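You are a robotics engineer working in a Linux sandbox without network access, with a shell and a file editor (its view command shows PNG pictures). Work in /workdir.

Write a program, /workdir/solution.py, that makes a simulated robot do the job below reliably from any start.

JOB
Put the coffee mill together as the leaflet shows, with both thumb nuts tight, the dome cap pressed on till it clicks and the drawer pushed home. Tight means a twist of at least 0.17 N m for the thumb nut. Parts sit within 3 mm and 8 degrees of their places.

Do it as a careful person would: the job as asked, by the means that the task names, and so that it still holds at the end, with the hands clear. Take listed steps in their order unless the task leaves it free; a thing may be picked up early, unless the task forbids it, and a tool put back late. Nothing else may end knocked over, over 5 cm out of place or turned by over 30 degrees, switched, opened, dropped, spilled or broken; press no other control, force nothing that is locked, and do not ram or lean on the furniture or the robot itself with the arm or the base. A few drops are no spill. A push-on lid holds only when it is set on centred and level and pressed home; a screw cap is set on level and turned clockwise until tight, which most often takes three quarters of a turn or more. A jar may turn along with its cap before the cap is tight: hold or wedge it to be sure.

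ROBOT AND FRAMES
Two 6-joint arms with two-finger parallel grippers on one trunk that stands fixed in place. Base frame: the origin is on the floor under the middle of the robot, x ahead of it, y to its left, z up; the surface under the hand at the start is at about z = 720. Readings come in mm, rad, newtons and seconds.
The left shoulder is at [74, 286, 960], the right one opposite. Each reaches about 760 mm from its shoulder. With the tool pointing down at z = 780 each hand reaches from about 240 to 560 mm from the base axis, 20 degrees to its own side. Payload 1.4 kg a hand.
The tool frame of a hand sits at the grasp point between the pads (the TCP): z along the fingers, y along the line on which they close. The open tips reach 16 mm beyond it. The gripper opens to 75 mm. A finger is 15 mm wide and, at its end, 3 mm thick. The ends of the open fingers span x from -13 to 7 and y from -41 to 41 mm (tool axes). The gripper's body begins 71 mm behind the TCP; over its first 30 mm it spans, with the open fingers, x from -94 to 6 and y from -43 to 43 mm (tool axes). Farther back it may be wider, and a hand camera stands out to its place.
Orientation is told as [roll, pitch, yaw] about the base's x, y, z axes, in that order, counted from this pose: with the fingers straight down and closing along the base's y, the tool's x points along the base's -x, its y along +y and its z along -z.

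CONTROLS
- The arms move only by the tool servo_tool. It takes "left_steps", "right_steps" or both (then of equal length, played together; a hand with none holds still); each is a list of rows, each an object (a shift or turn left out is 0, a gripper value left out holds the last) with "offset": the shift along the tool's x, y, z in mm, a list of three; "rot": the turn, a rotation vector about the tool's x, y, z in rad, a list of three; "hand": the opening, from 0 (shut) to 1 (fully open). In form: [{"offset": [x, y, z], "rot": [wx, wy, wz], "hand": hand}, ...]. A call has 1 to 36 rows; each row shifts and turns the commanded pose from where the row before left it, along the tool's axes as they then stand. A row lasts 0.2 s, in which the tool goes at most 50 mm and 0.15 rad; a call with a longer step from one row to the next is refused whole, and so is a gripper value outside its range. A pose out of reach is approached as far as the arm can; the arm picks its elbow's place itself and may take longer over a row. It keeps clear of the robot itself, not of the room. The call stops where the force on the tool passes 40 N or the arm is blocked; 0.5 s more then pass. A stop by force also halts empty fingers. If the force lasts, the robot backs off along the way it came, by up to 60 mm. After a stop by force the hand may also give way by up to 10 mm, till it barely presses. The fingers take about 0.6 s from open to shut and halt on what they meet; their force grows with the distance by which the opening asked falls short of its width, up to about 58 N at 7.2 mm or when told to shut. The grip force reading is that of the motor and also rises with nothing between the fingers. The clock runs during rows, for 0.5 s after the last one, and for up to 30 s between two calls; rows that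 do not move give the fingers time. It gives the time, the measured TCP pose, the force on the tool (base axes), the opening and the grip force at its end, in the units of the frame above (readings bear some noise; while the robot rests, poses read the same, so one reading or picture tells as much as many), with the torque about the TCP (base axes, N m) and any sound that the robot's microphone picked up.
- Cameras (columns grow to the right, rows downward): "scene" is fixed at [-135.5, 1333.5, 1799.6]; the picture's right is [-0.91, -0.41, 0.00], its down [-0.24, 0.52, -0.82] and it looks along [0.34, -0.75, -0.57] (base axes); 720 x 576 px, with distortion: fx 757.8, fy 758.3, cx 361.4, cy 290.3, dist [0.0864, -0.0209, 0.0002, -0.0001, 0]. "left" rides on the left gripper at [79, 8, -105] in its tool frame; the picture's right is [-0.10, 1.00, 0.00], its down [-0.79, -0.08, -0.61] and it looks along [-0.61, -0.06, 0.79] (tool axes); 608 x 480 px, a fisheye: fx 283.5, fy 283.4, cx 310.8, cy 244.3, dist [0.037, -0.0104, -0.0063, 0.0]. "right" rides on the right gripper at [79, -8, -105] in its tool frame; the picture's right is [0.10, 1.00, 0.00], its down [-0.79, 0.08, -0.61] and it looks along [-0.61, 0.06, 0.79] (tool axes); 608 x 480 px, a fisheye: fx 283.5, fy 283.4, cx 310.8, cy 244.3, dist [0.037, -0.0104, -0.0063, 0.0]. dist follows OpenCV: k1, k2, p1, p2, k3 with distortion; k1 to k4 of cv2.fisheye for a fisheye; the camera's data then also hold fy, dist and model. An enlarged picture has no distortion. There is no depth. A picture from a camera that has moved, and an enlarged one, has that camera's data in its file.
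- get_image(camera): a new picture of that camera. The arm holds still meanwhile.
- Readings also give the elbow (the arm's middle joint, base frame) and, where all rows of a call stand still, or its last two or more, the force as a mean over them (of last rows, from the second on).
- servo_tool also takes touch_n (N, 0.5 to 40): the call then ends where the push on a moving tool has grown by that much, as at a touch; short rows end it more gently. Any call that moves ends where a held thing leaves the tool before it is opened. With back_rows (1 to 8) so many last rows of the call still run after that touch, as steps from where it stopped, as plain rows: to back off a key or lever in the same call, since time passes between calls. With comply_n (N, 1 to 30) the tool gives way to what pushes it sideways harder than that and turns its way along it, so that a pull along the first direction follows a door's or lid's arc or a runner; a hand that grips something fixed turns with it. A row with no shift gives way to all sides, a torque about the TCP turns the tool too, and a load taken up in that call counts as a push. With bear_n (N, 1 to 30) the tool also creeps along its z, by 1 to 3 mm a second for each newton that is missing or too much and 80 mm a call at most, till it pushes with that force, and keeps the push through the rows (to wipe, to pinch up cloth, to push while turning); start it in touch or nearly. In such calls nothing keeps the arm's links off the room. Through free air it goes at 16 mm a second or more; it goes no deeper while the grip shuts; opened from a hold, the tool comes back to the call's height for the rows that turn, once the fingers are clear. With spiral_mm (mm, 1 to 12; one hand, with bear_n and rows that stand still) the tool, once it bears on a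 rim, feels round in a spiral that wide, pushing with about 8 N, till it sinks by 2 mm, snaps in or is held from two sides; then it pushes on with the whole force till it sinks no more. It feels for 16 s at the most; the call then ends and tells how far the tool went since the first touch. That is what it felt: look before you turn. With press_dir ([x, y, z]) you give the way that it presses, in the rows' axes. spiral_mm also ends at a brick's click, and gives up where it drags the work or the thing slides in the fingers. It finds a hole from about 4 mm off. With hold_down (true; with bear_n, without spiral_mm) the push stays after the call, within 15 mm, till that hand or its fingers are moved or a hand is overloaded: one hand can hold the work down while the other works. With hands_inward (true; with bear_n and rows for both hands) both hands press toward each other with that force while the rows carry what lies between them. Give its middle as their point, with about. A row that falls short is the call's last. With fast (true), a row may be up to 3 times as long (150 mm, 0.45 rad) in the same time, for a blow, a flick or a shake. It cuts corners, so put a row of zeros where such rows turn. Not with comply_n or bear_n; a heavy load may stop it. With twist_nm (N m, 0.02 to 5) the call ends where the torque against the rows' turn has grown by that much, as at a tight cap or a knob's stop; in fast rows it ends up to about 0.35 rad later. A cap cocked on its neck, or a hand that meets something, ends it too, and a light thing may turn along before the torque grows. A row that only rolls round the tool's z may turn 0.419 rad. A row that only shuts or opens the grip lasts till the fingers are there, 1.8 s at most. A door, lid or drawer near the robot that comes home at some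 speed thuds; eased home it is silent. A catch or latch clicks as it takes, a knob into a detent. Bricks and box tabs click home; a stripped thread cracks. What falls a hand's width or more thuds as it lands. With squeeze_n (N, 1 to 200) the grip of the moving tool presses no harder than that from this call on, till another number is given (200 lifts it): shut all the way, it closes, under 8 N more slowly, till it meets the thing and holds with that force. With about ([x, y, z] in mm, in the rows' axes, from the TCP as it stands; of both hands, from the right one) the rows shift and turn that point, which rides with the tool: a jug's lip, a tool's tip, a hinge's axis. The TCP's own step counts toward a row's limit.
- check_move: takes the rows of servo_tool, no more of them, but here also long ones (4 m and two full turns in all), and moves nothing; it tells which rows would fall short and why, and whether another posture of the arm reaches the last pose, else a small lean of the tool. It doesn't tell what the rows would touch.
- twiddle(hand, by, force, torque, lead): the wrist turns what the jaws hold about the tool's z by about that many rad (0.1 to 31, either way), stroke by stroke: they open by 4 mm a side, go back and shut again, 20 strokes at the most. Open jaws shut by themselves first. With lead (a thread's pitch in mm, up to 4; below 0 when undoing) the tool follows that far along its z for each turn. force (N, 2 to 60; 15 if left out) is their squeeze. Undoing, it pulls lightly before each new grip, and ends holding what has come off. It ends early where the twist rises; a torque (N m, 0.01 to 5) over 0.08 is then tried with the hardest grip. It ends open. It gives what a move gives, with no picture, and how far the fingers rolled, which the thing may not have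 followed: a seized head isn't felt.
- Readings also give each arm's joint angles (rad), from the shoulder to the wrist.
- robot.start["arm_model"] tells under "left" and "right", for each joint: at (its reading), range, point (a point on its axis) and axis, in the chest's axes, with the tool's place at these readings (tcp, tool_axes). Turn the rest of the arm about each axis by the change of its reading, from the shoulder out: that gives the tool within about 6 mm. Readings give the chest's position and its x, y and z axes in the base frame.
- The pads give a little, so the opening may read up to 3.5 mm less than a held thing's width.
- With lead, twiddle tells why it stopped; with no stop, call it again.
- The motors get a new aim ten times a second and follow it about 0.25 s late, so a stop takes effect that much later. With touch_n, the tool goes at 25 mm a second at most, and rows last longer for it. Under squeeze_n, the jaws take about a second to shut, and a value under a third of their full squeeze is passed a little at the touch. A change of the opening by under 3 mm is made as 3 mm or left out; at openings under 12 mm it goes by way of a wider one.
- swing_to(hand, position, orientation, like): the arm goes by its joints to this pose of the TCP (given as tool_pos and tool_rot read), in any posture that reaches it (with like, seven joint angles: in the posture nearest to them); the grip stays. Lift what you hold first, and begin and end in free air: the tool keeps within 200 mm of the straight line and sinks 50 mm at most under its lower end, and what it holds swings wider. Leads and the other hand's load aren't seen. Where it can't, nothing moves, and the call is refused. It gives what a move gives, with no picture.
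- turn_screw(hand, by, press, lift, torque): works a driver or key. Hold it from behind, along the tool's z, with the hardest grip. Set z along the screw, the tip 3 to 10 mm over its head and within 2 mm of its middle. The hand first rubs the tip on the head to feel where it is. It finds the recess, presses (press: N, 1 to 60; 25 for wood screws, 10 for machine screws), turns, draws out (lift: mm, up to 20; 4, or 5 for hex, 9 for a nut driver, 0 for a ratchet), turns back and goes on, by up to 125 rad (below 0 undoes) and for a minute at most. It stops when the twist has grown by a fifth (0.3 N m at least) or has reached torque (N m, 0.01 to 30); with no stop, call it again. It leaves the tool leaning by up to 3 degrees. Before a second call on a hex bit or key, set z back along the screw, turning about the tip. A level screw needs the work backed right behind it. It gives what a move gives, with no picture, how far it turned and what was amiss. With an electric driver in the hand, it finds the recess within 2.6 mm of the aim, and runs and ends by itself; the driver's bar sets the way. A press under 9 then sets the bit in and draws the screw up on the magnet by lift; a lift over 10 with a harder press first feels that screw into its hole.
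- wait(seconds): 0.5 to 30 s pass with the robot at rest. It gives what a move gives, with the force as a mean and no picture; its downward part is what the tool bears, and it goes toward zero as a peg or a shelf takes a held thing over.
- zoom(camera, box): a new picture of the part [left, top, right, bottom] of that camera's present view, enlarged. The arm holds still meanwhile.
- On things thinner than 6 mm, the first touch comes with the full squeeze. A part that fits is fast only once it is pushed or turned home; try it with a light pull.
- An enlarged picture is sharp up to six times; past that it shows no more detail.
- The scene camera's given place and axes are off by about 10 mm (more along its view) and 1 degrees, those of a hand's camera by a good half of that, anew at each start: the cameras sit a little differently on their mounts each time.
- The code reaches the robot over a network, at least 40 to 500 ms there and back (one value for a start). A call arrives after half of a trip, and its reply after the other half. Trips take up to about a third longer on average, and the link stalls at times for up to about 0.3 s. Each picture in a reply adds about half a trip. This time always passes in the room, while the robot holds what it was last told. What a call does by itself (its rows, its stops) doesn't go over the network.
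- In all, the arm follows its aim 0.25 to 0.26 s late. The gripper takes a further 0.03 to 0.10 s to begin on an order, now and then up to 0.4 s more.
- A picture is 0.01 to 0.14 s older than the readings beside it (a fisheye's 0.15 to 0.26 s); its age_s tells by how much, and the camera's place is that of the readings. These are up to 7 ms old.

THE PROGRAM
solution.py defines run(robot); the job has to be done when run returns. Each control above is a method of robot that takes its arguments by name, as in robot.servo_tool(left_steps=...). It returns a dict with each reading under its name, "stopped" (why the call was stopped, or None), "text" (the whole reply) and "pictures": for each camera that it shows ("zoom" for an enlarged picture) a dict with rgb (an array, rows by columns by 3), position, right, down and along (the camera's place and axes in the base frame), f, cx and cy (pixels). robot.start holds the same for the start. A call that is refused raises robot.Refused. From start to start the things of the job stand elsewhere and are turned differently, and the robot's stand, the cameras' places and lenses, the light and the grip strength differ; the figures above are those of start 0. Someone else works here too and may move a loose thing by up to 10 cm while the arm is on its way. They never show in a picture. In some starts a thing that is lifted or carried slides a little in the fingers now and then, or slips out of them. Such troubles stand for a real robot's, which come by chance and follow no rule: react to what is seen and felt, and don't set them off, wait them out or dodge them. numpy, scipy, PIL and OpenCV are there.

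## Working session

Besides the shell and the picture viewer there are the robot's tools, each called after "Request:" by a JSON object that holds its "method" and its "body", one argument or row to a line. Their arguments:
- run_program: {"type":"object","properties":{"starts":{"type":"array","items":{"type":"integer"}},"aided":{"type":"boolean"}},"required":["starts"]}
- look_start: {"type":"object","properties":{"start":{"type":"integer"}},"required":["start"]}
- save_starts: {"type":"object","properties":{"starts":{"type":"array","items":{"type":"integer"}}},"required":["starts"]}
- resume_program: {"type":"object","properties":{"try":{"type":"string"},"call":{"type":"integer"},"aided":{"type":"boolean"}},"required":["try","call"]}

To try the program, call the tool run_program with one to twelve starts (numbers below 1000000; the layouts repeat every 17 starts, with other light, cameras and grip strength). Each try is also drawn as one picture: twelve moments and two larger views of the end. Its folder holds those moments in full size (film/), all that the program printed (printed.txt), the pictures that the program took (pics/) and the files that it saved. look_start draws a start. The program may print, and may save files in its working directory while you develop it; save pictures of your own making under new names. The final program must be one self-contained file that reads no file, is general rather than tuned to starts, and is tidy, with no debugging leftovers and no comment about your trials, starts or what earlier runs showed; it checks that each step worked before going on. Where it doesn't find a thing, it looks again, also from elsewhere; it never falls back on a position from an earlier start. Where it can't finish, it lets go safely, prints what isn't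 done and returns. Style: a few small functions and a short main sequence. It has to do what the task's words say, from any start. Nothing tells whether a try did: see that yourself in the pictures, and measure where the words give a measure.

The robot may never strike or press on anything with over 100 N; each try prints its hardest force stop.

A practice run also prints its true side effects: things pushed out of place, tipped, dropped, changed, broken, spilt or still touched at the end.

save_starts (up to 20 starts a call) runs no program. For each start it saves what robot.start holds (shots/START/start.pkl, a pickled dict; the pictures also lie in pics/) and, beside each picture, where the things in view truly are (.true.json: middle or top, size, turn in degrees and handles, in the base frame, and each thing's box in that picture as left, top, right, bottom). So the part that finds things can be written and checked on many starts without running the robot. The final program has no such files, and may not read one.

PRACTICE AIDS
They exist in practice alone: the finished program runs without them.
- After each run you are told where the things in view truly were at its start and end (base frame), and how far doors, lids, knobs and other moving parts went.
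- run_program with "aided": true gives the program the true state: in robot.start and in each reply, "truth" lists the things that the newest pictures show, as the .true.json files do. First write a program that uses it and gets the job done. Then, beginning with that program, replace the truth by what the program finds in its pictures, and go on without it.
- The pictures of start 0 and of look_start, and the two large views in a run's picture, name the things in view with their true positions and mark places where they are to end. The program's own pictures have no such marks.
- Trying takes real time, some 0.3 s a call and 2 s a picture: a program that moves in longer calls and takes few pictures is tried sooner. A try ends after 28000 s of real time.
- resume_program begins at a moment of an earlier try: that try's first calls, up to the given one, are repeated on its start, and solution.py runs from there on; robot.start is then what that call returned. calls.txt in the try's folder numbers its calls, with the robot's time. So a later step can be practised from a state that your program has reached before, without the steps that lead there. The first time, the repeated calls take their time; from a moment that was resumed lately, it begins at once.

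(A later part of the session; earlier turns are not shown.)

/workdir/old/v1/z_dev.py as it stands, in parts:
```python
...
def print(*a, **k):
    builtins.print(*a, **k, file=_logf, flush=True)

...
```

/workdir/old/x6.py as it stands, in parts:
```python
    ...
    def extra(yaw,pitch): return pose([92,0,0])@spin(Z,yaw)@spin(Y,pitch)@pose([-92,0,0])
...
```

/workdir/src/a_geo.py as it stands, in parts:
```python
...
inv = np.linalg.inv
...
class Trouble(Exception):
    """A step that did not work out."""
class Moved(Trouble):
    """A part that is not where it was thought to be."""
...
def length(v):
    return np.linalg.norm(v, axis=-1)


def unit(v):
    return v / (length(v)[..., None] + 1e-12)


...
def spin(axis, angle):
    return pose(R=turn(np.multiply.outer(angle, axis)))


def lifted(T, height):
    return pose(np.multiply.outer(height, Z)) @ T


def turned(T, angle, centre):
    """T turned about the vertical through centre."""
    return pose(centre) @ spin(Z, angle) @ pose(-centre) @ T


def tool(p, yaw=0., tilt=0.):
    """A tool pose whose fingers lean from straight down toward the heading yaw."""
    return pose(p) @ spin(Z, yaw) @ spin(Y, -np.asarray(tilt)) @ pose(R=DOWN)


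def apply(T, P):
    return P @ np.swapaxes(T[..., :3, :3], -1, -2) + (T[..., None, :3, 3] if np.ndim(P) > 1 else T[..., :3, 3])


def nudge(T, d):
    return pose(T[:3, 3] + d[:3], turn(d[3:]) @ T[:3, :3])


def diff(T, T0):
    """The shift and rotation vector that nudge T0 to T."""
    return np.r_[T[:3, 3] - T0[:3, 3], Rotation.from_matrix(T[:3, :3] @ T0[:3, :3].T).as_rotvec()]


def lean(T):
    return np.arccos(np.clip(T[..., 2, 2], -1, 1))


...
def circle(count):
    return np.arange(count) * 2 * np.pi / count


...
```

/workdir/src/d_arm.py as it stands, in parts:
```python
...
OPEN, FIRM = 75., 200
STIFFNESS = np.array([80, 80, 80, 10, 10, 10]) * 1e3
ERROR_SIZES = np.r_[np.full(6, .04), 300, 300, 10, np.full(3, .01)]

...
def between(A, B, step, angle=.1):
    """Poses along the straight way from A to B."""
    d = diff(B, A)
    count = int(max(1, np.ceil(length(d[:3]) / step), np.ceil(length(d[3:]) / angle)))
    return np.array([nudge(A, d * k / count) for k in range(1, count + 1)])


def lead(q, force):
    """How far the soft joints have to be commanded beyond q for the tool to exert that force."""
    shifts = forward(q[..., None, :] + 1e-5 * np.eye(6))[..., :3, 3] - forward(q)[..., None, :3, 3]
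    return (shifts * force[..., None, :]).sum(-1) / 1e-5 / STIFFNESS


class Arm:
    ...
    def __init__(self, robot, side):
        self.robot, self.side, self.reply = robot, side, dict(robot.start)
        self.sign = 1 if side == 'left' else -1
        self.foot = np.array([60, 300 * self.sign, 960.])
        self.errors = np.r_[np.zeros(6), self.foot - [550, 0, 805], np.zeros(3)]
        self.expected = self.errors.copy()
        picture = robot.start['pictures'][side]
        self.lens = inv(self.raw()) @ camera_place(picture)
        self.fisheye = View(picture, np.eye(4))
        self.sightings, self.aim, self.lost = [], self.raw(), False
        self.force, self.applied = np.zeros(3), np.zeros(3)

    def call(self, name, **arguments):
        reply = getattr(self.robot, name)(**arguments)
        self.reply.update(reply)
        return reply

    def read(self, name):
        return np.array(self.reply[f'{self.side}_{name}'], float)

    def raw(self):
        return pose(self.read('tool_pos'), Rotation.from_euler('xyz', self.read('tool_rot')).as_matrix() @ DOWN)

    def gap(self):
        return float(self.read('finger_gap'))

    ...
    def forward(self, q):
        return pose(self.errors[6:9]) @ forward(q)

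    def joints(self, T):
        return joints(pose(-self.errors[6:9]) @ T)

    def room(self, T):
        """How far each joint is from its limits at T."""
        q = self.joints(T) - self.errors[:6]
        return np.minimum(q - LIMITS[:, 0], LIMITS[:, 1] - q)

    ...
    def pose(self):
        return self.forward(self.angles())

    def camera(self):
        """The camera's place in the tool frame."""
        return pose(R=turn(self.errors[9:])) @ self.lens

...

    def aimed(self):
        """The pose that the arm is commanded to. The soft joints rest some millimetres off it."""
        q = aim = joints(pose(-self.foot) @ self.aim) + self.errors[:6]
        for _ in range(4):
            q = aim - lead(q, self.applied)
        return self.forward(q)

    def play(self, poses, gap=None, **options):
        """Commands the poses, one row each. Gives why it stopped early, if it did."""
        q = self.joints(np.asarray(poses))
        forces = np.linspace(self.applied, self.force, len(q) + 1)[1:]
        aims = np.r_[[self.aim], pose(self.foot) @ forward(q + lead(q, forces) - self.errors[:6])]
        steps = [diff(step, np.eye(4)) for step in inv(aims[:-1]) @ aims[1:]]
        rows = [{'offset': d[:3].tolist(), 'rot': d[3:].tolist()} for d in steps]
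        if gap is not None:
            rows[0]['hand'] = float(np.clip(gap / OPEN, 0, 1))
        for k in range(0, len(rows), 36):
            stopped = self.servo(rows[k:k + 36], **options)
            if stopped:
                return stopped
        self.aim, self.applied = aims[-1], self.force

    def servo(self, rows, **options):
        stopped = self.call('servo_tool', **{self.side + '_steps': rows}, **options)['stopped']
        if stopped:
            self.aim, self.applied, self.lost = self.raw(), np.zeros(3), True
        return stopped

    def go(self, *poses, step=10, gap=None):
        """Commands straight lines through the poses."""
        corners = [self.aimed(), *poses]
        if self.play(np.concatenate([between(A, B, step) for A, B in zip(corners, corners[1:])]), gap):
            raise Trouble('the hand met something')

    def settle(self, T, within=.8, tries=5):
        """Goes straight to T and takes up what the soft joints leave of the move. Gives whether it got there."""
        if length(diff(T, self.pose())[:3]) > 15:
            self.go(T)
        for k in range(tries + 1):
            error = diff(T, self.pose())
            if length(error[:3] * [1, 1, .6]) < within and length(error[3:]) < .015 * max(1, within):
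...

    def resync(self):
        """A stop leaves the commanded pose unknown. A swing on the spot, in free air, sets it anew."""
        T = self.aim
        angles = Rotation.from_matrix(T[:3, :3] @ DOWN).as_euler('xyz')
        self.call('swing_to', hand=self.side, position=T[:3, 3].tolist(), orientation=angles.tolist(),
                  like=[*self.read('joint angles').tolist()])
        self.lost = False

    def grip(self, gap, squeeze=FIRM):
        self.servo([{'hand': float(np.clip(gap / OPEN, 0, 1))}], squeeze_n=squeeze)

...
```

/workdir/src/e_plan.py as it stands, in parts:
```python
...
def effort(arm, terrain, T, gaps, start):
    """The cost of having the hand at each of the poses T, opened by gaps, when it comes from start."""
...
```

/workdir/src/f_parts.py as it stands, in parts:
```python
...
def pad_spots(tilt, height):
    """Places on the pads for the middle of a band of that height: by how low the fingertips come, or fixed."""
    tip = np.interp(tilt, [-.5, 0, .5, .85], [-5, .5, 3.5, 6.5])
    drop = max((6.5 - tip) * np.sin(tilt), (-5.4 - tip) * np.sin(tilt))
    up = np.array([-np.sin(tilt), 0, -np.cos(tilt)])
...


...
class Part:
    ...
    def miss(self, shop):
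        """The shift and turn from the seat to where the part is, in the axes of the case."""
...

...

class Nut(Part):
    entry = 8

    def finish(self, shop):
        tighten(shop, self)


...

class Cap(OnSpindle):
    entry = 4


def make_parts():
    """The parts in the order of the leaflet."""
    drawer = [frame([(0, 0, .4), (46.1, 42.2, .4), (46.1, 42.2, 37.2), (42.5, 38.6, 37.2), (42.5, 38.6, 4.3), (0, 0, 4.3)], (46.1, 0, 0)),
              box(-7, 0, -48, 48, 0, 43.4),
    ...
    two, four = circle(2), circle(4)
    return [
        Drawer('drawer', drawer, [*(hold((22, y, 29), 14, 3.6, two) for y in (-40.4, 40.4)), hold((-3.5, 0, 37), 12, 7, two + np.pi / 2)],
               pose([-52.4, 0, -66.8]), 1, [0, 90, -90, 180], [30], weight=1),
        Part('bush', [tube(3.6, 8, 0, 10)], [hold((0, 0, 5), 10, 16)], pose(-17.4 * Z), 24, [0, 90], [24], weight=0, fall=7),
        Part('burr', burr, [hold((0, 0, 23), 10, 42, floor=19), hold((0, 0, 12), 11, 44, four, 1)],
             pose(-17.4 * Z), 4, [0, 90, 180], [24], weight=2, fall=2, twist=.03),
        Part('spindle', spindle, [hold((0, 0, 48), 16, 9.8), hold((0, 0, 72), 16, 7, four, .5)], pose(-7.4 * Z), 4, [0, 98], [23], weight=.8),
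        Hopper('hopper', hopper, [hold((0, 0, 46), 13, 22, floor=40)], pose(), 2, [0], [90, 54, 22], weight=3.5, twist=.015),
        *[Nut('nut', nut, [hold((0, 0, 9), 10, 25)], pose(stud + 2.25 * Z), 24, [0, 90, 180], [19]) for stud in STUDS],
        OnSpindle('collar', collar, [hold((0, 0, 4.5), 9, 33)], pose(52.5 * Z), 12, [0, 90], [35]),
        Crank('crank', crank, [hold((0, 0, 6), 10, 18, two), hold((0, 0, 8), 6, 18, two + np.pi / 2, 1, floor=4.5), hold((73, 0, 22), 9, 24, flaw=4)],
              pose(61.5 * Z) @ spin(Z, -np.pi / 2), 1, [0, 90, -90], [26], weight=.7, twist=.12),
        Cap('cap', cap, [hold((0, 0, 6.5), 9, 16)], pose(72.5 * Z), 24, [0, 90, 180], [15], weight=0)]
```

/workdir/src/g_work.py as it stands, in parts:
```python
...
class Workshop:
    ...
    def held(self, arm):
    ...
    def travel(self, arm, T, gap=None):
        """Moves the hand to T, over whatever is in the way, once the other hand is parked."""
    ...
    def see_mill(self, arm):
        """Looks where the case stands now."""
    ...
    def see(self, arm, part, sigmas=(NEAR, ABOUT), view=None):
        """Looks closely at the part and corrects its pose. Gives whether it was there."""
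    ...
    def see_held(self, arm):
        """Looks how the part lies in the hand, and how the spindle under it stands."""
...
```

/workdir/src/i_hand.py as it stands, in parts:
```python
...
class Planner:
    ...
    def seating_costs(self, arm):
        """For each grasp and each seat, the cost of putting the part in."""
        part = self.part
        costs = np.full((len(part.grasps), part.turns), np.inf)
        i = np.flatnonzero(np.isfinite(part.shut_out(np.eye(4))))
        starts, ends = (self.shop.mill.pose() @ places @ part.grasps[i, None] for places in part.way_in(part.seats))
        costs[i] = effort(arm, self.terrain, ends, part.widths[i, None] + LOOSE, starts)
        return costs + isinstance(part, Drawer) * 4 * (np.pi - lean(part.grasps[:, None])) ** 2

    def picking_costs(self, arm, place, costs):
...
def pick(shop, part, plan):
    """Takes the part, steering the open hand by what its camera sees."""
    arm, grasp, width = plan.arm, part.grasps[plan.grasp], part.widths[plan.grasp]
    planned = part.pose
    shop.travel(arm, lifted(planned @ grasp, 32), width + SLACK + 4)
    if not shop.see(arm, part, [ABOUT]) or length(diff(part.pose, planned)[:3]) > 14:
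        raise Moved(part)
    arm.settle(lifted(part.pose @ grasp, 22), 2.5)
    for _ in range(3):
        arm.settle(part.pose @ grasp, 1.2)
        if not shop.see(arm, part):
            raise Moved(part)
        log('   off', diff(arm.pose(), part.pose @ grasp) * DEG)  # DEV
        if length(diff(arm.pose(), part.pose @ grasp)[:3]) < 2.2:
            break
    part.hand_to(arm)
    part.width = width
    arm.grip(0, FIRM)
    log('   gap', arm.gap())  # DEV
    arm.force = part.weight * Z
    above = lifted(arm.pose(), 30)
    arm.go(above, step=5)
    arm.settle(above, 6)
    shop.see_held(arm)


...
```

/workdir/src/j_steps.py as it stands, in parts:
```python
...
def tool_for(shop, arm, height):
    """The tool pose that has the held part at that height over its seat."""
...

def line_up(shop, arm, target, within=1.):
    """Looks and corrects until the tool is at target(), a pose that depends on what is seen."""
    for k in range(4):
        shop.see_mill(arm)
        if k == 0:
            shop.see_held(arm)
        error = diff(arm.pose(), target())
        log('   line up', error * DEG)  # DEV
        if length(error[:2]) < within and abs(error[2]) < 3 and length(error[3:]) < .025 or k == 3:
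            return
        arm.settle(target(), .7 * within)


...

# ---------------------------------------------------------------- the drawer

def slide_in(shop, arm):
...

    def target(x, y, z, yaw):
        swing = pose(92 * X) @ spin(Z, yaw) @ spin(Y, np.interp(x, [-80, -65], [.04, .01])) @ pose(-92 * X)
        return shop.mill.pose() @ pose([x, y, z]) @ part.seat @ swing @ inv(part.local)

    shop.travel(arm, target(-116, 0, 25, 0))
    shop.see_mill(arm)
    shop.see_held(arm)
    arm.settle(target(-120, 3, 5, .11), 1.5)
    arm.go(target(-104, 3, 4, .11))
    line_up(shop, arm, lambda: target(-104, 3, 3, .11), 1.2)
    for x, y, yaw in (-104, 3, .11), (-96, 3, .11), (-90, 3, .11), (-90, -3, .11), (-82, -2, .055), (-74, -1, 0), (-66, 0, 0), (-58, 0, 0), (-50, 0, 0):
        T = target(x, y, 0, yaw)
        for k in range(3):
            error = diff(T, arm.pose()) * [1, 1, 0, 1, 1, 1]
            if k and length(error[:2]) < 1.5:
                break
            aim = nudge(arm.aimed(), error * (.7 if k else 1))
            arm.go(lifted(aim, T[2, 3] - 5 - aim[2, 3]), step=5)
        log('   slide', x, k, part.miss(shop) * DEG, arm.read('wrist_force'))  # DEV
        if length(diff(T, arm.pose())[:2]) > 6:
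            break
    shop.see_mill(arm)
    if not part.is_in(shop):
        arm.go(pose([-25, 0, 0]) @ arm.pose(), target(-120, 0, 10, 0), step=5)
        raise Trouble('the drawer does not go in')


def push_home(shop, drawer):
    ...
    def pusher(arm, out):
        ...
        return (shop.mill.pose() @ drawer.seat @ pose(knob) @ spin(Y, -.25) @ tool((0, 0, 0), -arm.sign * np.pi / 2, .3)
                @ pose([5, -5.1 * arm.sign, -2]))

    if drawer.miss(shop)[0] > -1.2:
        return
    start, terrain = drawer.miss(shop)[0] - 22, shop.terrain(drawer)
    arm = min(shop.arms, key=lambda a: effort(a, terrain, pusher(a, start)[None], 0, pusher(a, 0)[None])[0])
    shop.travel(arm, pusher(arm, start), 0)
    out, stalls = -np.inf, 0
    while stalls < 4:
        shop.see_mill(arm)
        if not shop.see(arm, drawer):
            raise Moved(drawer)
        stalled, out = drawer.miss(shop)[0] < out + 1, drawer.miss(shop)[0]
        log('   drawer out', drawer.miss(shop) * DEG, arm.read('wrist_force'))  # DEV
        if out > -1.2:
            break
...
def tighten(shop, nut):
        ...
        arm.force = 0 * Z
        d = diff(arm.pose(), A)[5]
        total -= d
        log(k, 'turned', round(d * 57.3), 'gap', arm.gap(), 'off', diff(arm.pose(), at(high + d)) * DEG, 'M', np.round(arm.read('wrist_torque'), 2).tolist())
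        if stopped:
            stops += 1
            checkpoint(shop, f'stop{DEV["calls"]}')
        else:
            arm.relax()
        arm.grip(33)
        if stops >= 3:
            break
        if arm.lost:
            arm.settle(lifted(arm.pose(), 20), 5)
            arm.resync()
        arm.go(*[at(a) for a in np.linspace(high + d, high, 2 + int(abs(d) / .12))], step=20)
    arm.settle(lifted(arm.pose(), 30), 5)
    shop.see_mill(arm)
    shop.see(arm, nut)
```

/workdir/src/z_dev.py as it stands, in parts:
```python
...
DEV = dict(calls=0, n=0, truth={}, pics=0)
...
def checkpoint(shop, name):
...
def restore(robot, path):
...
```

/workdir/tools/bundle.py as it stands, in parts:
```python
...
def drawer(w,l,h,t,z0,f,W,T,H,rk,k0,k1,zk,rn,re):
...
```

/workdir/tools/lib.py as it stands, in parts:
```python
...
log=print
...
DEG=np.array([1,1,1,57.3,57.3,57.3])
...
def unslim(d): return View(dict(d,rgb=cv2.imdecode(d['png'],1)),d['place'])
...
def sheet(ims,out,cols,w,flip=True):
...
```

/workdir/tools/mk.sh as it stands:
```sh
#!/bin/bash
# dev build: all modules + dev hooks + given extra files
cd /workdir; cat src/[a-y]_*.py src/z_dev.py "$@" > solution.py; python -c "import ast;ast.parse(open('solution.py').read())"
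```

Request:
{"method": "run_program", "body": {
  "starts": [4],
  "aided": true
}}

```text
start 4: the program ran to its end; ended at 180 s after 124 calls; force stops 0; side effects: none; picture: runs/025_start4/film.png
truly, at the start (base frame, mm): brass bush middle [396.0, -42.0, 737.0], turned -170.0 degrees; ring burr middle [598.0, -329.0, 746.0], turned 125.0 degrees; burr spindle middle [407.0, -252.0, 777.0], turned -62.0 degrees; bean hopper middle [465.0, 148.0, 758.0], turned -90.0 degrees; notched collar middle [414.0, -446.0, 724.0], turned -27.0 degrees; mill crank middle [371.0, -186.0, 744.0], turned 26.0 degrees; grounds drawer middle [367.0, 333.0, 750.0], turned -75.0 degrees; thumb nut middle [340.0, -271.0, 727.0], turned 33.0 degrees; thumb nut middle [536.0, -147.0, 739.0], turned -152.0 degrees; dome cap middle [472.0, -267.0, 740.0], turned -90.0 degrees; coffee mill case middle [535.0, -15.0, 777.0], turned -90.0 degrees; mill board middle [500.0, -15.0, 726.0], turned -90.0 degrees
truly, at the end (base frame, mm): brass bush middle [396.0, -42.0, 737.0], turned -170.0 degrees; ring burr middle [598.0, -329.0, 746.0], turned 125.0 degrees; burr spindle middle [407.0, -252.0, 777.0], turned -62.0 degrees; bean hopper middle [465.0, 148.0, 758.0], turned -90.0 degrees; notched collar middle [414.0, -446.0, 724.0], turned -27.0 degrees; mill crank middle [371.0, -186.0, 744.0], turned 26.0 degrees; grounds drawer middle [367.0, 333.0, 750.0], turned -75.0 degrees; thumb nut middle [340.0, -271.0, 727.0], turned 33.0 degrees; thumb nut middle [536.0, -147.0, 739.0], turned -152.0 degrees; dome cap middle [472.0, -267.0, 740.0], turned -90.0 degrees; coffee mill case middle [535.0, -15.0, 777.0], turned -90.0 degrees; mill board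 middle [500.0, -15.0, 726.0], turned -90.0 degrees; teal gym shorts middle [609.0, -524.0, 754.0], its own corners (two of the hem, then the upper outer ends) [[563.0, -514.0, 721.0], [572.0, -643.0, 721.0], [676.0, -643.0, 725.0], [702.0, -494.0, 722.0]], the middle of its top edge [629.0, -600.0, 721.0], 18% lying open
```

```bash
cd /workdir && cat runs/025_start*/log.txt; cat > /tmp/an.py <<'E'
exec(open('/workdir/tools/lib.py').read())
np.set_printoptions(precision=1,suppress=True,linewidth=200)
rec=pickle.load(open('/workdir/runs/025_start4/rec.pkl','rb'))
for tag in dict.fromkeys(r[0] for r in rec):
    e=np.array([r[2] for r in rec if r[0]==tag]);print(tag,'y',e[:,1]);print('   x',e[:,0]);print('   z',e[:,2])
E
python /tmp/an.py
```

```text
END wall 114.94 calls 124 pics 0 t 179.5 cpu 1.06
A y [-1.1 -2.8 -0.6 -2.2 -0.3 -1.5  0.2 -1.8  0.1 -0.2  0.4 -1.2]
   x [1.2 0.5 0.7 0.7 0.7 0.7 1.  0.8 1.  0.9 1.1 0.8]
   z [-1.8 -1.8 -1.9 -1.4 -1.2 -0.5 -0.7 -1.1 -0.9 -0.7 -0.8 -0.5]
B y [ 0.6 -0.6  0.9 -0.5  0.9 -0.2  0.3 -0.9 -0.1 -1.  -0.5 -0.5]
   x [1.  0.7 0.6 0.1 0.4 0.4 0.6 0.4 0.8 0.7 0.3 0.1]
   z [-0.7 -0.6 -0.5 -0.4 -0.9 -0.5 -0.4 -0.2 -0.6 -0.1 -0.6 -0.4]
C y [ 0.4 -0.1  1.  -1.1  0.  -0.1  2.  -1.7  0.2 -1.4  0.8 -0.5]
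   x [ 0.2  0.1  0.3  0.4  0.6  0.2  0.3  0.2  0.5  0.3  0.5 -0.1]
   z [-0.6 -0.3 -0.3 -0.1 -0.1 -0.4  0.1 -0.2 -0.4 -0.1 -0.  -0.3]
D y [-0.4 -1.2  0.7 -1.6  0.3 -0.2  1.  -1.2 -0.3 -1.1 -0.7 -1.6]
   x [ 0.2 -0.1  0.2  0.2  0.1  0.3  0.5  0.   0.2 -0.1  0.1  0.2]
   z [-0.2 -0.5 -0.2 -0.3 -0.3 -0.1 -0.4 -0.2 -0.2 -0.3 -0.5 -0.1]
E y [-0.7 -1.1  0.  -0.3 -0.3 -0.6  0.3  0.4  0.5  0.  -0.7 -0.6]
   x [ 0.1  0.4  0.9 -1.1 -1.3 -0.8  0.9  1.4  3.   0.4 -0.4 -0.6]
   z [-1.7  0.2 -0.5 -0.8 -1.9 -0.1  0.1  1.3  1.4  1.  -1.3  0.7]
F y [ 0.9 -0.8  2.  -0.6  0.9 -0.7  1.2 -0.4  0.4 -0.8  0.7 -0.9]
   x [-0.4  0.4  0.8  0.7  0.7  0.7  1.3  0.9  1.   1.   1.1  1.1]
   z [0.7 1.2 1.5 1.6 1.6 1.6 2.1 1.9 2.  2.  1.9 1.7]
s0.3 y [-0.5 -0.2 -0.1  0.2  0.2  0.3  0.6  0.9  0.4  0.7]
   x [1.1 1.1 1.1 1.  1.1 1.2 1.2 1.2 0.9 0.9]
   z [1.8 1.8 1.8 1.8 1.7 1.6 1.6 1.6 1.8 1.8]
s1 y [1.4 1.3 0.7 1.7 1.3 2.3 1.  1.3 0.4 0.5]
   x [0.9 0.9 1.1 1.1 0.9 0.9 1.1 1.1 1.  1.1]
   z [1.8 1.8 1.6 1.6 1.6 1.7 1.6 1.5 1.5 1.4]
s3 y [ 0.1  0.3  0.2 -0.1  0.1  0.1 -0.2  0.3  0.1  0.1]
   x [ 1.2  1.3  1.3  1.8  1.7  1.7  1.4  0.5  0.3 -0.3]
   z [ 1.6  1.5  1.6  1.6  1.4  1.5  1.  -0.2 -0.7 -1.4]
z-1 y [ 0.2  0.2  0.1 -0.2  0.  -0.2 -1.  -0.6 -0.9 -0.8]
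   x [-0.2 -0.3 -0.3 -1.  -1.  -1.4 -1.2 -1.1 -1.5 -1.9]
   z [-1.5 -2.2 -3.  -2.8 -2.7 -2.8 -2.7 -3.1 -3.4 -2.9]
z-3 y [-0.9 -0.8 -0.9 -0.9 -0.7 -0.5 -0.3 -0.5 -1.3 -0.6]
   x [-0.1 -0.8 -1.  -1.1 -0.9  0.1 -0.7 -0.8 -1.4 -0.9]
   z [-2.1 -2.4 -1.8 -3.  -1.8 -1.6 -1.7 -1.9 -2.2 -1.3]
```

```bash
cd /workdir && sed -n '/PLAN hopper/,/CHECKPOINT hopper_in/p' runs/022_start7/log.txt | cut -c1-120 | sed -n '7,24p'; python tools/gam.py v/a.png 0.7 2 600 runs/022_start7/d071* runs/022_start7/d072* runs/022_start7/d074* runs/022_start7/d075*
```

```text
 d69 mill 0.88 [ 4.6 -0.7  2.7 -0.5 -0.3  0.2]
 d70 hopper 0.87 at [-5.9  0.1 92.4] lean 1 yaw -0 moved [-0.1  0.1  0.   0.1 -0.1  0.2]
   line up [-4.7 -0.9  2.4  1.2  0.1 -0.3]
 d71 mill 0.85 [ 3.7  0.5  3.8 -0.8 -1.6  0.5]
   line up [ 3.9 -2.2 -2.1  0.4  1.1 -0.2]
 d72 mill 0.88 [ 4.8  0.6  3.1 -0.7 -0.5  0.3]
   line up [-3.5  0.4 -0.6  0.1 -0.7  0.5]
 d73 mill 0.86 [ 3.3  0.4  2.8 -0.8 -1.4  0.5]
   line up [ 4.5 -0.2  3.7 -0.2  0.3 -0.4]
   sink [-2.1  1.2 75.2  0.4  0.8 -0.3] [10.2 -5.3 -0.6]
   sink [-0.7  0.  60.5  0.1  0.4 -0.3] [-0.4  0.1 -3.2]
   sink [-1.2  0.4 50.8  0.   0.4 -0.3] [ 1.2 -1.3 -3.7]
 d74 mill 0.85 [ 2.8 -0.7  2.  -0.7 -0.7  0.1]
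 d75 hopper 0.86 at [-1.4  1.6 51.5] lean 1 yaw 0 moved [ 0.   0.  -0.  -0.1  0.  -0. ]
   line up [-0.6  1.9 -2.5 -0.1 -0.4  0.1]
 d76 mill 0.85 [ 2.2 -1.3  1.8 -0.8 -0.4 -0. ]
   line up [-0.1 -0.5  1.2 -0.1 -0.2  0.1]
   sink [-0.8 -0.5 45.1  0.  -0.1  0.2] [ 8.2 -4.6 -2.1]
```

View /workdir/v/a.png

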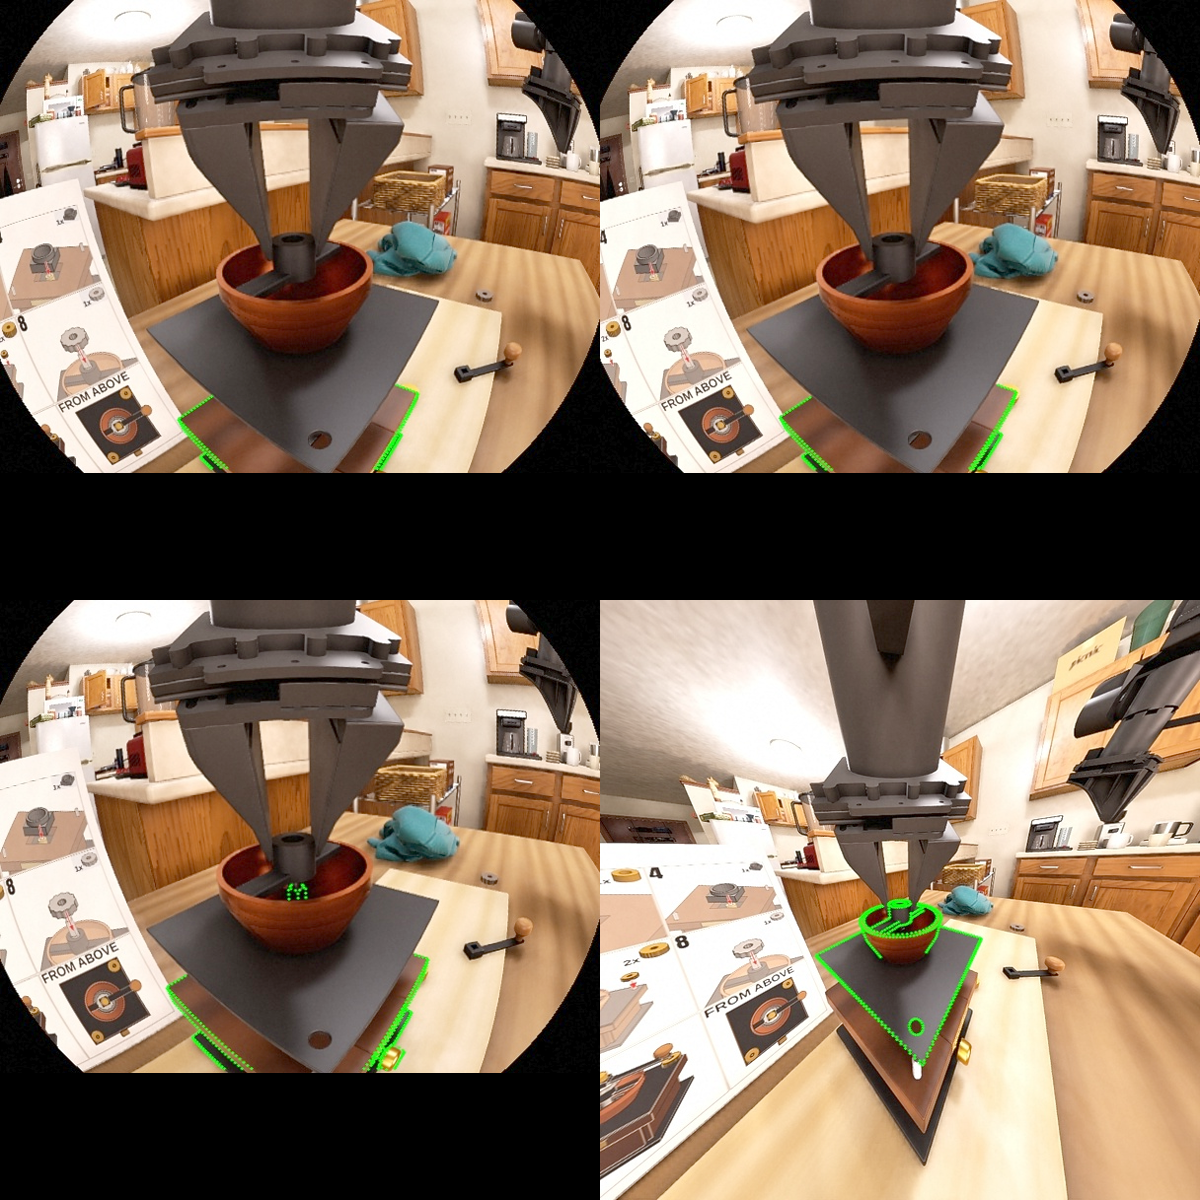

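```bash
cd /workdir
ls runs/*/d*collar* runs/*/d*crank* runs/*/d*cap* 2>/dev/null | head; ls pics v | head -40; cat > /tmp/a.py <<'E'
exec(open('/workdir/tools/lib.py').read())
ims=[unslim(pickle.load(open(f,'rb'))['view']).rgb for f in sorted(glob.glob('/workdir/runs/02[12]*/o*collar.pkl'))[:2]]
L=cv2.imread('/workdir/runs/022_start7/d075_hopper.jpg')[::-1,::-1,::-1][250:550,0:300][::-1,::-1]
sheet(ims+[L],'/workdir/v/a.png',3,500)
E
python /tmp/a.py
```

```text
runs/021_start5/d001_collar.jpg
runs/021_start7/d002_collar.jpg
runs/022_start5/d001_collar.jpg
runs/022_start7/d002_collar.jpg
pics:

v:
a.png
b.png
c.png
d.png
m.png
```

View /workdir/v/a.png

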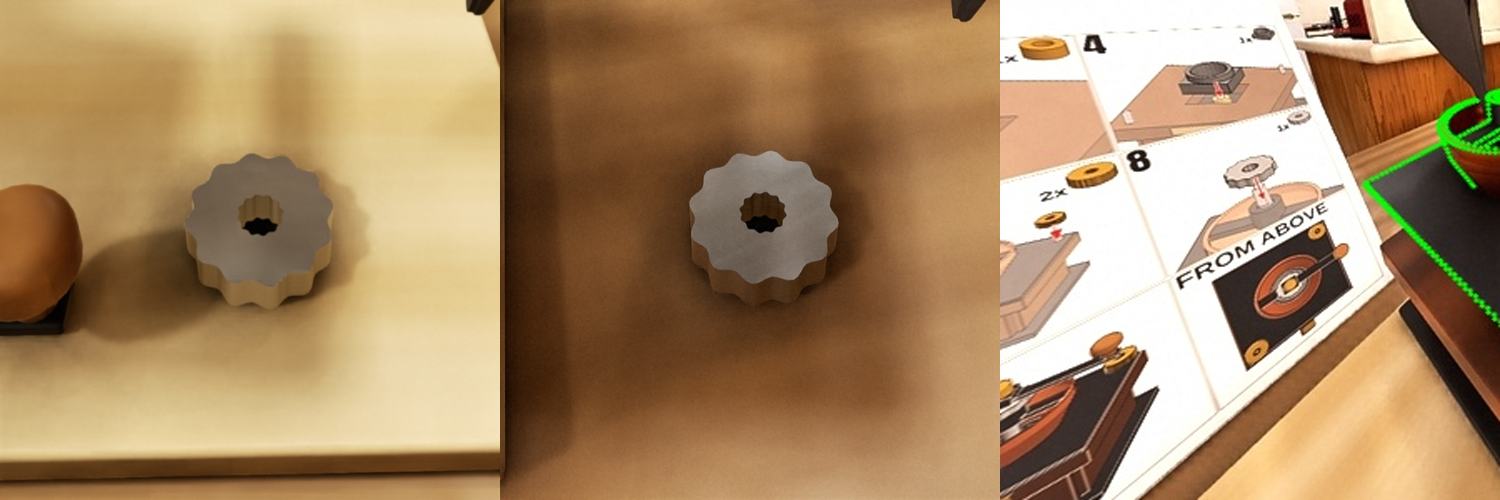

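```bash
cd /workdir && mkdir -p old/v2 && cp src/*.py /tmp/m.py old/v2/ && python - <<'E'
s=open('src/d_arm.py').read()
s=s.replace('''        self.sightings, self.aim, self.lost = [], self.raw(), False
        self.force, self.applied = np.zeros(3), np.zeros(3)
''','''        self.sightings = []
        self.reset()
        self.lost = False

    def reset(self):
        """aim is what the motors were told, goal what was meant by it: they differ by the bias and the force's lead."""
        self.aim, self.goal, self.lost = self.raw(), joints(pose(-self.foot) @ self.raw()), True
        self.force, self.bias, self.applied = np.zeros(3), np.zeros(6), np.zeros(9)
''')
a=s.index("    def aimed(self):");b=s.index("    def resync(self):")
s=s[:a]+'''    def aimed(self):
        return self.forward(self.goal + self.errors[:6])

    def play(self, poses, gap=None, **options):
        """Commands the poses, one row each. Gives why it stopped early, if it did."""
        extras = np.linspace(self.applied, np.r_[self.force, self.bias], len(poses) + 1)[1:]
        q = self.joints(np.array([nudge(T, extra[3:]) for T, extra in zip(poses, extras)]))
        aims = [self.aim, *(pose(self.foot) @ forward(q + lead(q, extras[:, :3]) - self.errors[:6]))]
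        aims = np.concatenate([[self.aim], *(between(A, B, 48, .145) for A, B in zip(aims, aims[1:]))])
        steps = [diff(step, np.eye(4)) for step in inv(aims[:-1]) @ aims[1:]]
        rows = [{'offset': d[:3].tolist(), 'rot': d[3:].tolist()} for d in steps]
        if gap is not None:
            rows[0]['hand'] = float(np.clip(gap / OPEN, 0, 1))
        for k in range(0, len(rows), 36):
            stopped = self.servo(rows[k:k + 36], **options)
            if stopped:
                return stopped
        self.aim, self.goal, self.applied = aims[-1], self.joints(poses[-1]) - self.errors[:6], extras[-1]

    def servo(self, rows, **options):
        stopped = self.call('servo_tool', **{self.side + '_steps': rows}, **options)['stopped']
        if stopped:
            self.reset()
        return stopped

    def go(self, *poses, step=10, gap=None):
        """Commands straight lines through the poses."""
        corners = [self.aimed(), *poses]
        if self.play(np.concatenate([between(A, B, step) for A, B in zip(corners, corners[1:])]), gap):
            raise Trouble('the hand met something')

    def trim(self, axes=EVERY):
        """Adds what the soft joints left of the last move to the bias, along those axes."""
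        self.bias = self.bias + .75 * np.multiply(axes, diff(self.aimed(), self.pose()))

    def settle(self, T, within=.8, tries=5, height=None):
        """Goes straight to T and trims till it is within so much of it, and within height of its height."""
        height = height or 1.6 * within
        for k in range(tries + 1):
            error = diff(T, self.pose())
            level = abs(error[2]) < height
            if level and length(error[:2]) < within and length(error[3:]) < .015 * max(1, within):
                return True
            if k == tries or length(self.bias[:3]) > 25:
                return False
            if length(diff(T, self.aimed())[:3]) < 4:
                self.trim(LEVEL if level else EVERY)
            self.go(T, step=np.clip(length(error[:3]) / 3, 3, 12))

    def relax(self):
        """Stops pressing."""
        self.force, self.bias = np.zeros(3), np.clip(self.bias, -3, 3) * LEVEL
        self.go(self.pose())

'''+s[b:]
s=s.replace("ERROR_SIZES =","EVERY, LEVEL = np.ones(6), np.array([1, 1, 0, 1, 1, 1])\nERROR_SIZES =")
open('src/d_arm.py','w').write(s)

s=open('src/g_work.py').read()
s=s.replace('''        if arm.lost:
            arm.resync()
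''','''        if arm.lost:
            arm.resync()
        arm.bias = np.zeros(6)
''')
open('src/g_work.py','w').write(s)

s=open('src/f_parts.py').read()
s=s.replace("pose(), 2, [0], [90, 54, 22]","pose(1.2 * Z), 2, [0], [90, 54, 22]").replace("pose(stud + 2.25 * Z), 24, [0, 90, 180], [19]","pose(stud + 4 * Z), 24, [0, 90, 180], [18]")
s=s.replace("pose(52.5 * Z), 12, [0, 90], [35]","pose(55 * Z), 12, [0, 90], [34]").replace("pose(61.5 * Z) @","pose(64 * Z) @").replace("1, [0, 90, -90], [26]","1, [0, 90, -90], [25]").replace("pose(72.5 * Z), 24, [0, 90, 180], [15]","pose(75 * Z), 24, [0, 90, 180], [14]")
s=s.replace('''class Cap(OnSpindle):
    entry = 4
''','''class Cap(OnSpindle):
    entry = 4

    def put_in(self, shop, arm):
        lower_in(shop, arm)
        press_on(shop, arm)
''').replace("class Nut(Part):\n    entry = 8","class Nut(Part):\n    entry = 7.5")
open('src/f_parts.py','w').write(s)

s=open('src/i_hand.py').read()
s=s.replace('''        return costs + isinstance(part, Drawer) * 4 * (np.pi - lean(part.grasps[:, None])) ** 2
''','''        steepness = unit(apply(part.grasps, arm.camera()[:3, 3]) - part.grasps[:, :3, 3])[:, 2]
        costs += 25 * np.maximum(0, steepness - .8)[:, None]
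        return costs + isinstance(part, Drawer) * 4 * (np.pi - lean(part.grasps[:, None])) ** 2
''')
s=s.replace("arm.settle(lifted(part.pose @ grasp, 22), 2.5)","arm.settle(lifted(part.pose @ grasp, 20), 2, height=6)")
open('src/i_hand.py','w').write(s)

s=open('src/j_steps.py').read()
a=s.index("def line_up(");b=s.index("# ---------------------------------------------------------------- the drawer")
s=s[:a]+'''def line_up(shop, arm, target, within=.9):
    """Looks and corrects until the tool is at target(), a pose that depends on what is seen."""
    for k in range(4):
        shop.see_mill(arm)
        error = diff(arm.pose(), target())
        log('   line up', error * DEG)  # DEV
        if length(error[:2]) < within and abs(error[2]) < 3 and length(error[3:]) < .025 or k == 3:
            return
        arm.settle(target(), .7 * within, height=2.5)


def feel_round(shop, arm, width):
    """Presses lightly and rubs the part to and fro over the way in, along the arm, while it sweeps across."""
    part = shop.held(arm)
    T, centre = tool_for(shop, arm, part.miss(shop)[2]), part.pose[:3, 3]
    along = unit((centre - arm.errors[6:9]) * [1, 1, 0])
    phase = circle(36)[1:]
    rub = np.sin(6 * phase) * (3 + .3 * width) * np.minimum(1, phase[::-1] / 1.2)
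    shifts = np.outer(rub, along) + np.outer(np.sin(phase) * width, np.cross(Z, along))
    arm.force = (part.weight - 2) * Z
    arm.go(T)
    arm.go(*(pose(shift) @ turned(T, part.twist * np.sin(3 * a), centre) for shift, a in zip(shifts, phase)), T)
    arm.trim(LEVEL)


def descend(shop, arm, goal):
    """Lowers the held part toward the height goal over its seat, in small steps at first. Gives whether it got there."""
    part = shop.held(arm)
    arm.force = part.weight * Z
    aim = start = height = part.miss(shop)[2]
    while height > goal + (1 if goal <= part.entry else 3):
        if height - aim > 7:
            return False
        aim = max(aim - (4 if start - height < 12 else 9), min(aim - 3, goal))
        arm.go(tool_for(shop, arm, aim), step=2.5)
        log('   sink', part.miss(shop) * DEG, arm.read('wrist_force'))  # DEV
        if part.miss(shop)[2] < height - 1.5:
            arm.trim(LEVEL)
        height = part.miss(shop)[2]
    return True


def sink(shop, arm, goal):
    """Works the held part down to the height goal over its seat. Gives whether it got there."""
    part, widths = shop.held(arm), [2, 3, 5, 7]
    while not descend(shop, arm, goal):
        if len(widths) < 4 or part.miss(shop)[2] < goal + 4:
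            shop.see_mill(arm)
            shop.see_held(arm)
        log('   stuck', part.miss(shop) * DEG)  # DEV
        if part.miss(shop)[2] < goal + 2:
            break
        if not widths:
            return False
        feel_round(shop, arm, widths.pop(0))
        log('   felt', part.miss(shop) * DEG, arm.read('wrist_force'), 'bias', arm.bias[:3])  # DEV
    return True


def lower_in(shop, arm):
    """Brings the held part over its seat, lines it up and lowers it in."""
    part = shop.held(arm)
    shop.travel(arm, tool_for(shop, arm, part.halts[0] + 8))
    for _ in range(3):
        shop.see_mill(arm)
        shop.see_held(arm)
        arm.settle(tool_for(shop, arm, part.halts[0]), 1, height=2.5)
        for height, goal in zip(part.halts, [*part.halts[1:], part.entry]):
            if height < 80:
                line_up(shop, arm, lambda: tool_for(shop, arm, height))
            if not sink(shop, arm, goal):
                break
        else:
            return
        arm.force = part.weight * Z
        arm.go(lifted(arm.pose(), 12), tool_for(shop, arm, part.halts[0] + 12), step=5)
    raise Trouble(f'the {part.name} does not go in')


def press_on(shop, arm):
    """Presses the held cap straight down, harder and harder, till it clicks."""
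    cap = shop.held(arm)
    checkpoint(shop, 'cap_on')  # DEV
    for force in range(5, 41, 5):
        arm.force = -force * Z
        stopped = arm.play([tool_for(shop, arm, cap.miss(shop)[2])] * 3)
        log('   press', force, cap.miss(shop) * DEG, arm.read('wrist_force'))  # DEV
        if stopped or 'click' in arm.reply['text']:
            break


'''+s[b:]
# drawer
a=s.index("    arm.settle(target(-120, 3, 5, .11), 1.5)");b=s.index("        log('   slide'")
s=s[:a]+'''    arm.settle(target(-120, 3, 5, .11), 1.5)
    arm.go(target(-104, 3, 4, .11))
    line_up(shop, arm, lambda: target(-104, 3, 3, .11), 1.2)
    arm.bias[2] = 0
    for x, y, yaw in (-104, 3, .11), (-96, 3, .11), (-90, 3, .11), (-90, -3, .11), (-82, -2, .055), (-74, -1, 0), (-66, 0, 0), (-58, 0, 0), (-50, 0, 0):
        T = target(x, y, -5, yaw)
        for k in range(3):
            arm.go(T, step=4)
            if length(diff(T, arm.pose())[:2]) < 1.5:
                break
            arm.trim(LEVEL)
'''+s[b:]
s=s.replace("        arm.go(pose([-25, 0, 0]) @ arm.pose(), target(-120, 0, 10, 0), step=5)","        arm.relax()\n        arm.go(pose([-25, 0, 0]) @ arm.pose(), target(-120, 0, 10, 0), step=5)")
a=s.index("    out, stalls = -np.inf, 0")
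s=s[:a]+'''    out, stalls = np.inf, 0
    while stalls < 5:
        shop.see_mill(arm)
        if not shop.see(arm, drawer):
            raise Moved(drawer)
        sagging = drawer.miss(shop)[0] < min(out + 1, -25)
        stalls, out = stalls + (drawer.miss(shop)[0] < out + 1), drawer.miss(shop)[0]
        log('   drawer out', drawer.miss(shop) * DEG, arm.read('wrist_force'))  # DEV
        if out > -1.2:
            break
        if sagging:
            arm.bias = np.zeros(6)
            arm.settle(lifted(pusher(arm, out - 6), -7), 2)
            arm.go(lifted(pusher(arm, out + 6), -7), step=4)
        arm.settle(lifted(pusher(arm, min(out + 20, 3.5)), 2 * sagging), 2, 4)
        finger = (inv(shop.mill.pose()) @ (arm.pose() - pusher(arm, 0)))[0, 3]
        drawer.pose = pose(shop.mill.pose()[:3, 0] * np.clip(finger - out, 0, -out)) @ drawer.pose
    arm.bias = np.zeros(6)
    arm.go(pusher(arm, out - 22))
    if out < -2.5:
        raise Trouble('the drawer sticks')


# ---------------------------------------------------------------- the nuts

NUT_OPEN, NUT_HELD = 38, 20.5


def widest_stroke(shop, nut):
    """The arm, the grasp and the range of headings that turn the nut farthest in one stroke."""
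    terrain, headings, strokes = shop.terrain(nut), np.radians(np.arange(-180, 181, 5)), []
    for arm in shop.arms:
        for tilt in np.radians(np.arange(0, 61, 6)):
            grasp = tool((0, 0, 9), 0., tilt) @ pose(-np.array(pad_spots(tilt, 10)[2]))
            T = shop.mill.pose() @ pose(nut.seat[:3, 3] + 2 * Z) @ spin(Z, headings) @ grasp
            free = (effort(arm, terrain, T, NUT_OPEN, T) < 8) & (arm.room(T)[:, 2] > .25)
            for run in np.split(np.arange(len(free)), np.flatnonzero(np.diff(free)) + 1):
                if free[run[0]]:
                    strokes.append((min(len(run), 30) - 3 * tilt, arm, grasp, headings[run[0]], headings[run[-1]]))
    return max(strokes, key=lambda stroke: stroke[0])[1:]


def tighten(shop, nut):
    arm, grasp, low, high = widest_stroke(shop, nut)
    log('stroke', arm.side, 'tilt', 180 - lean(grasp) * 57.3, low * 57.3, high * 57.3)  # DEV
    headings = np.linspace(high, low, 2 + int((high - low) / .13))

    def at(angles):
        return pose(nut.pose[:3, 3], shop.mill.pose()[:3, :3]) @ spin(Z, angles) @ grasp

    def look():
        shop.see_mill(arm)
        if not shop.see(arm, nut):
            raise Moved(nut)
        log('   h', nut.miss(shop) * DEG)

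    shop.travel(arm, lifted(at(high), 22), NUT_OPEN)
    look()
    tight = 0
    for k in range(70):
        if k % 6 == 0 or missed:
            if k and missed:
                arm.bias = arm.bias * LEVEL
                arm.settle(lifted(at(high), 15), 1.5, height=4)
            else:
                arm.settle(at(high), 1.5, 3)
            look()
            arm.settle(at(high), 1.2, 3)
        else:
            arm.settle(at(high), 2.2, 2, height=2.5)
        before = diff(arm.pose(), at(high))[:3]
        arm.force = -1.5 * Z
        stopped = arm.play(at(np.r_[high, headings]), NUT_HELD)
        twist, missed = arm.read('wrist_torque')[2], arm.gap() < NUT_HELD + .8
        log(k, before, 'gap', arm.gap(), 'off', diff(arm.pose(), at(low)) * DEG, 'M', twist, 'F', arm.read('wrist_force'), 'grip', arm.read('finger_force'))
        tight += twist > .2 and nut.miss(shop)[2] < 2.5
        if tight >= 2:
            break
        arm.force = 0 * Z
        if arm.lost:
            arm.grip(NUT_OPEN)
            arm.settle(lifted(arm.pose(), 20), 5)
            arm.resync()
            missed = True
        else:
            arm.play(at(headings[::-1]), NUT_OPEN)
            arm.trim(.5 * EVERY)
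            if not missed:
                nut.pose = lifted(nut.pose, -min(max(0, nut.miss(shop)[2]), 1.1 * (high - low) / 2 / np.pi))
    arm.relax()
    arm.grip(NUT_OPEN)
    checkpoint(shop, f'snug{DEV["calls"]}')
    for squeeze in (40, FIRM):
        arm.go(*at(headings[::-1][:len(headings) // 2 + 2]), step=20)
        mid = headings[::-1][len(headings) // 2 + 1]
        arm.settle(at(mid), 1.5, 3)
        arm.grip(0, squeeze)
        log('   final', squeeze, arm.gap(), arm.read('finger_force'), arm.read('wrist_torque')[2])
        for a in np.arange(1, 7) * .035:
            arm.go(at(mid - a))
            log('     ', a * 57.3, diff(arm.pose(), at(mid)) * DEG, arm.read('wrist_torque')[2])
            if arm.read('wrist_torque')[2] > (.35 if squeeze == 40 else .55):
                break
        arm.relax()
        arm.grip(NUT_OPEN)
    arm.settle(lifted(arm.pose(), 30), 5)
    look()
'''
open('src/j_steps.py','w').write(s)
E
tools/mk.sh /tmp/m.py; cat > /tmp/a.py <<'E'
exec(open('/workdir/tools/lib.py').read())
for f in ('022_start7/cp_5nut','022_start5/cp_1bush'):
    shop=restore(None,f'/workdir/runs/{f}.pkl')
    for p,q in zip(shop.parts[:5],make_parts()): p.local=q.seat;p.carrier=shop.mill
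    for n in (5,6):
        shop.parts[n].seat=make_parts()[n].seat
        a,g,lo,hi=widest_stroke(shop,shop.parts[n]);print(f,a.side,round(180-lean(g)*57.3),round(lo*57.3),round(hi*57.3))
E
python /tmp/a.py
```

```text
022_start7/cp_5nut right 54 30 90
022_start7/cp_5nut left 12 -85 85
022_start5/cp_1bush right 60 35 75
022_start5/cp_1bush left 60 -100 30
```

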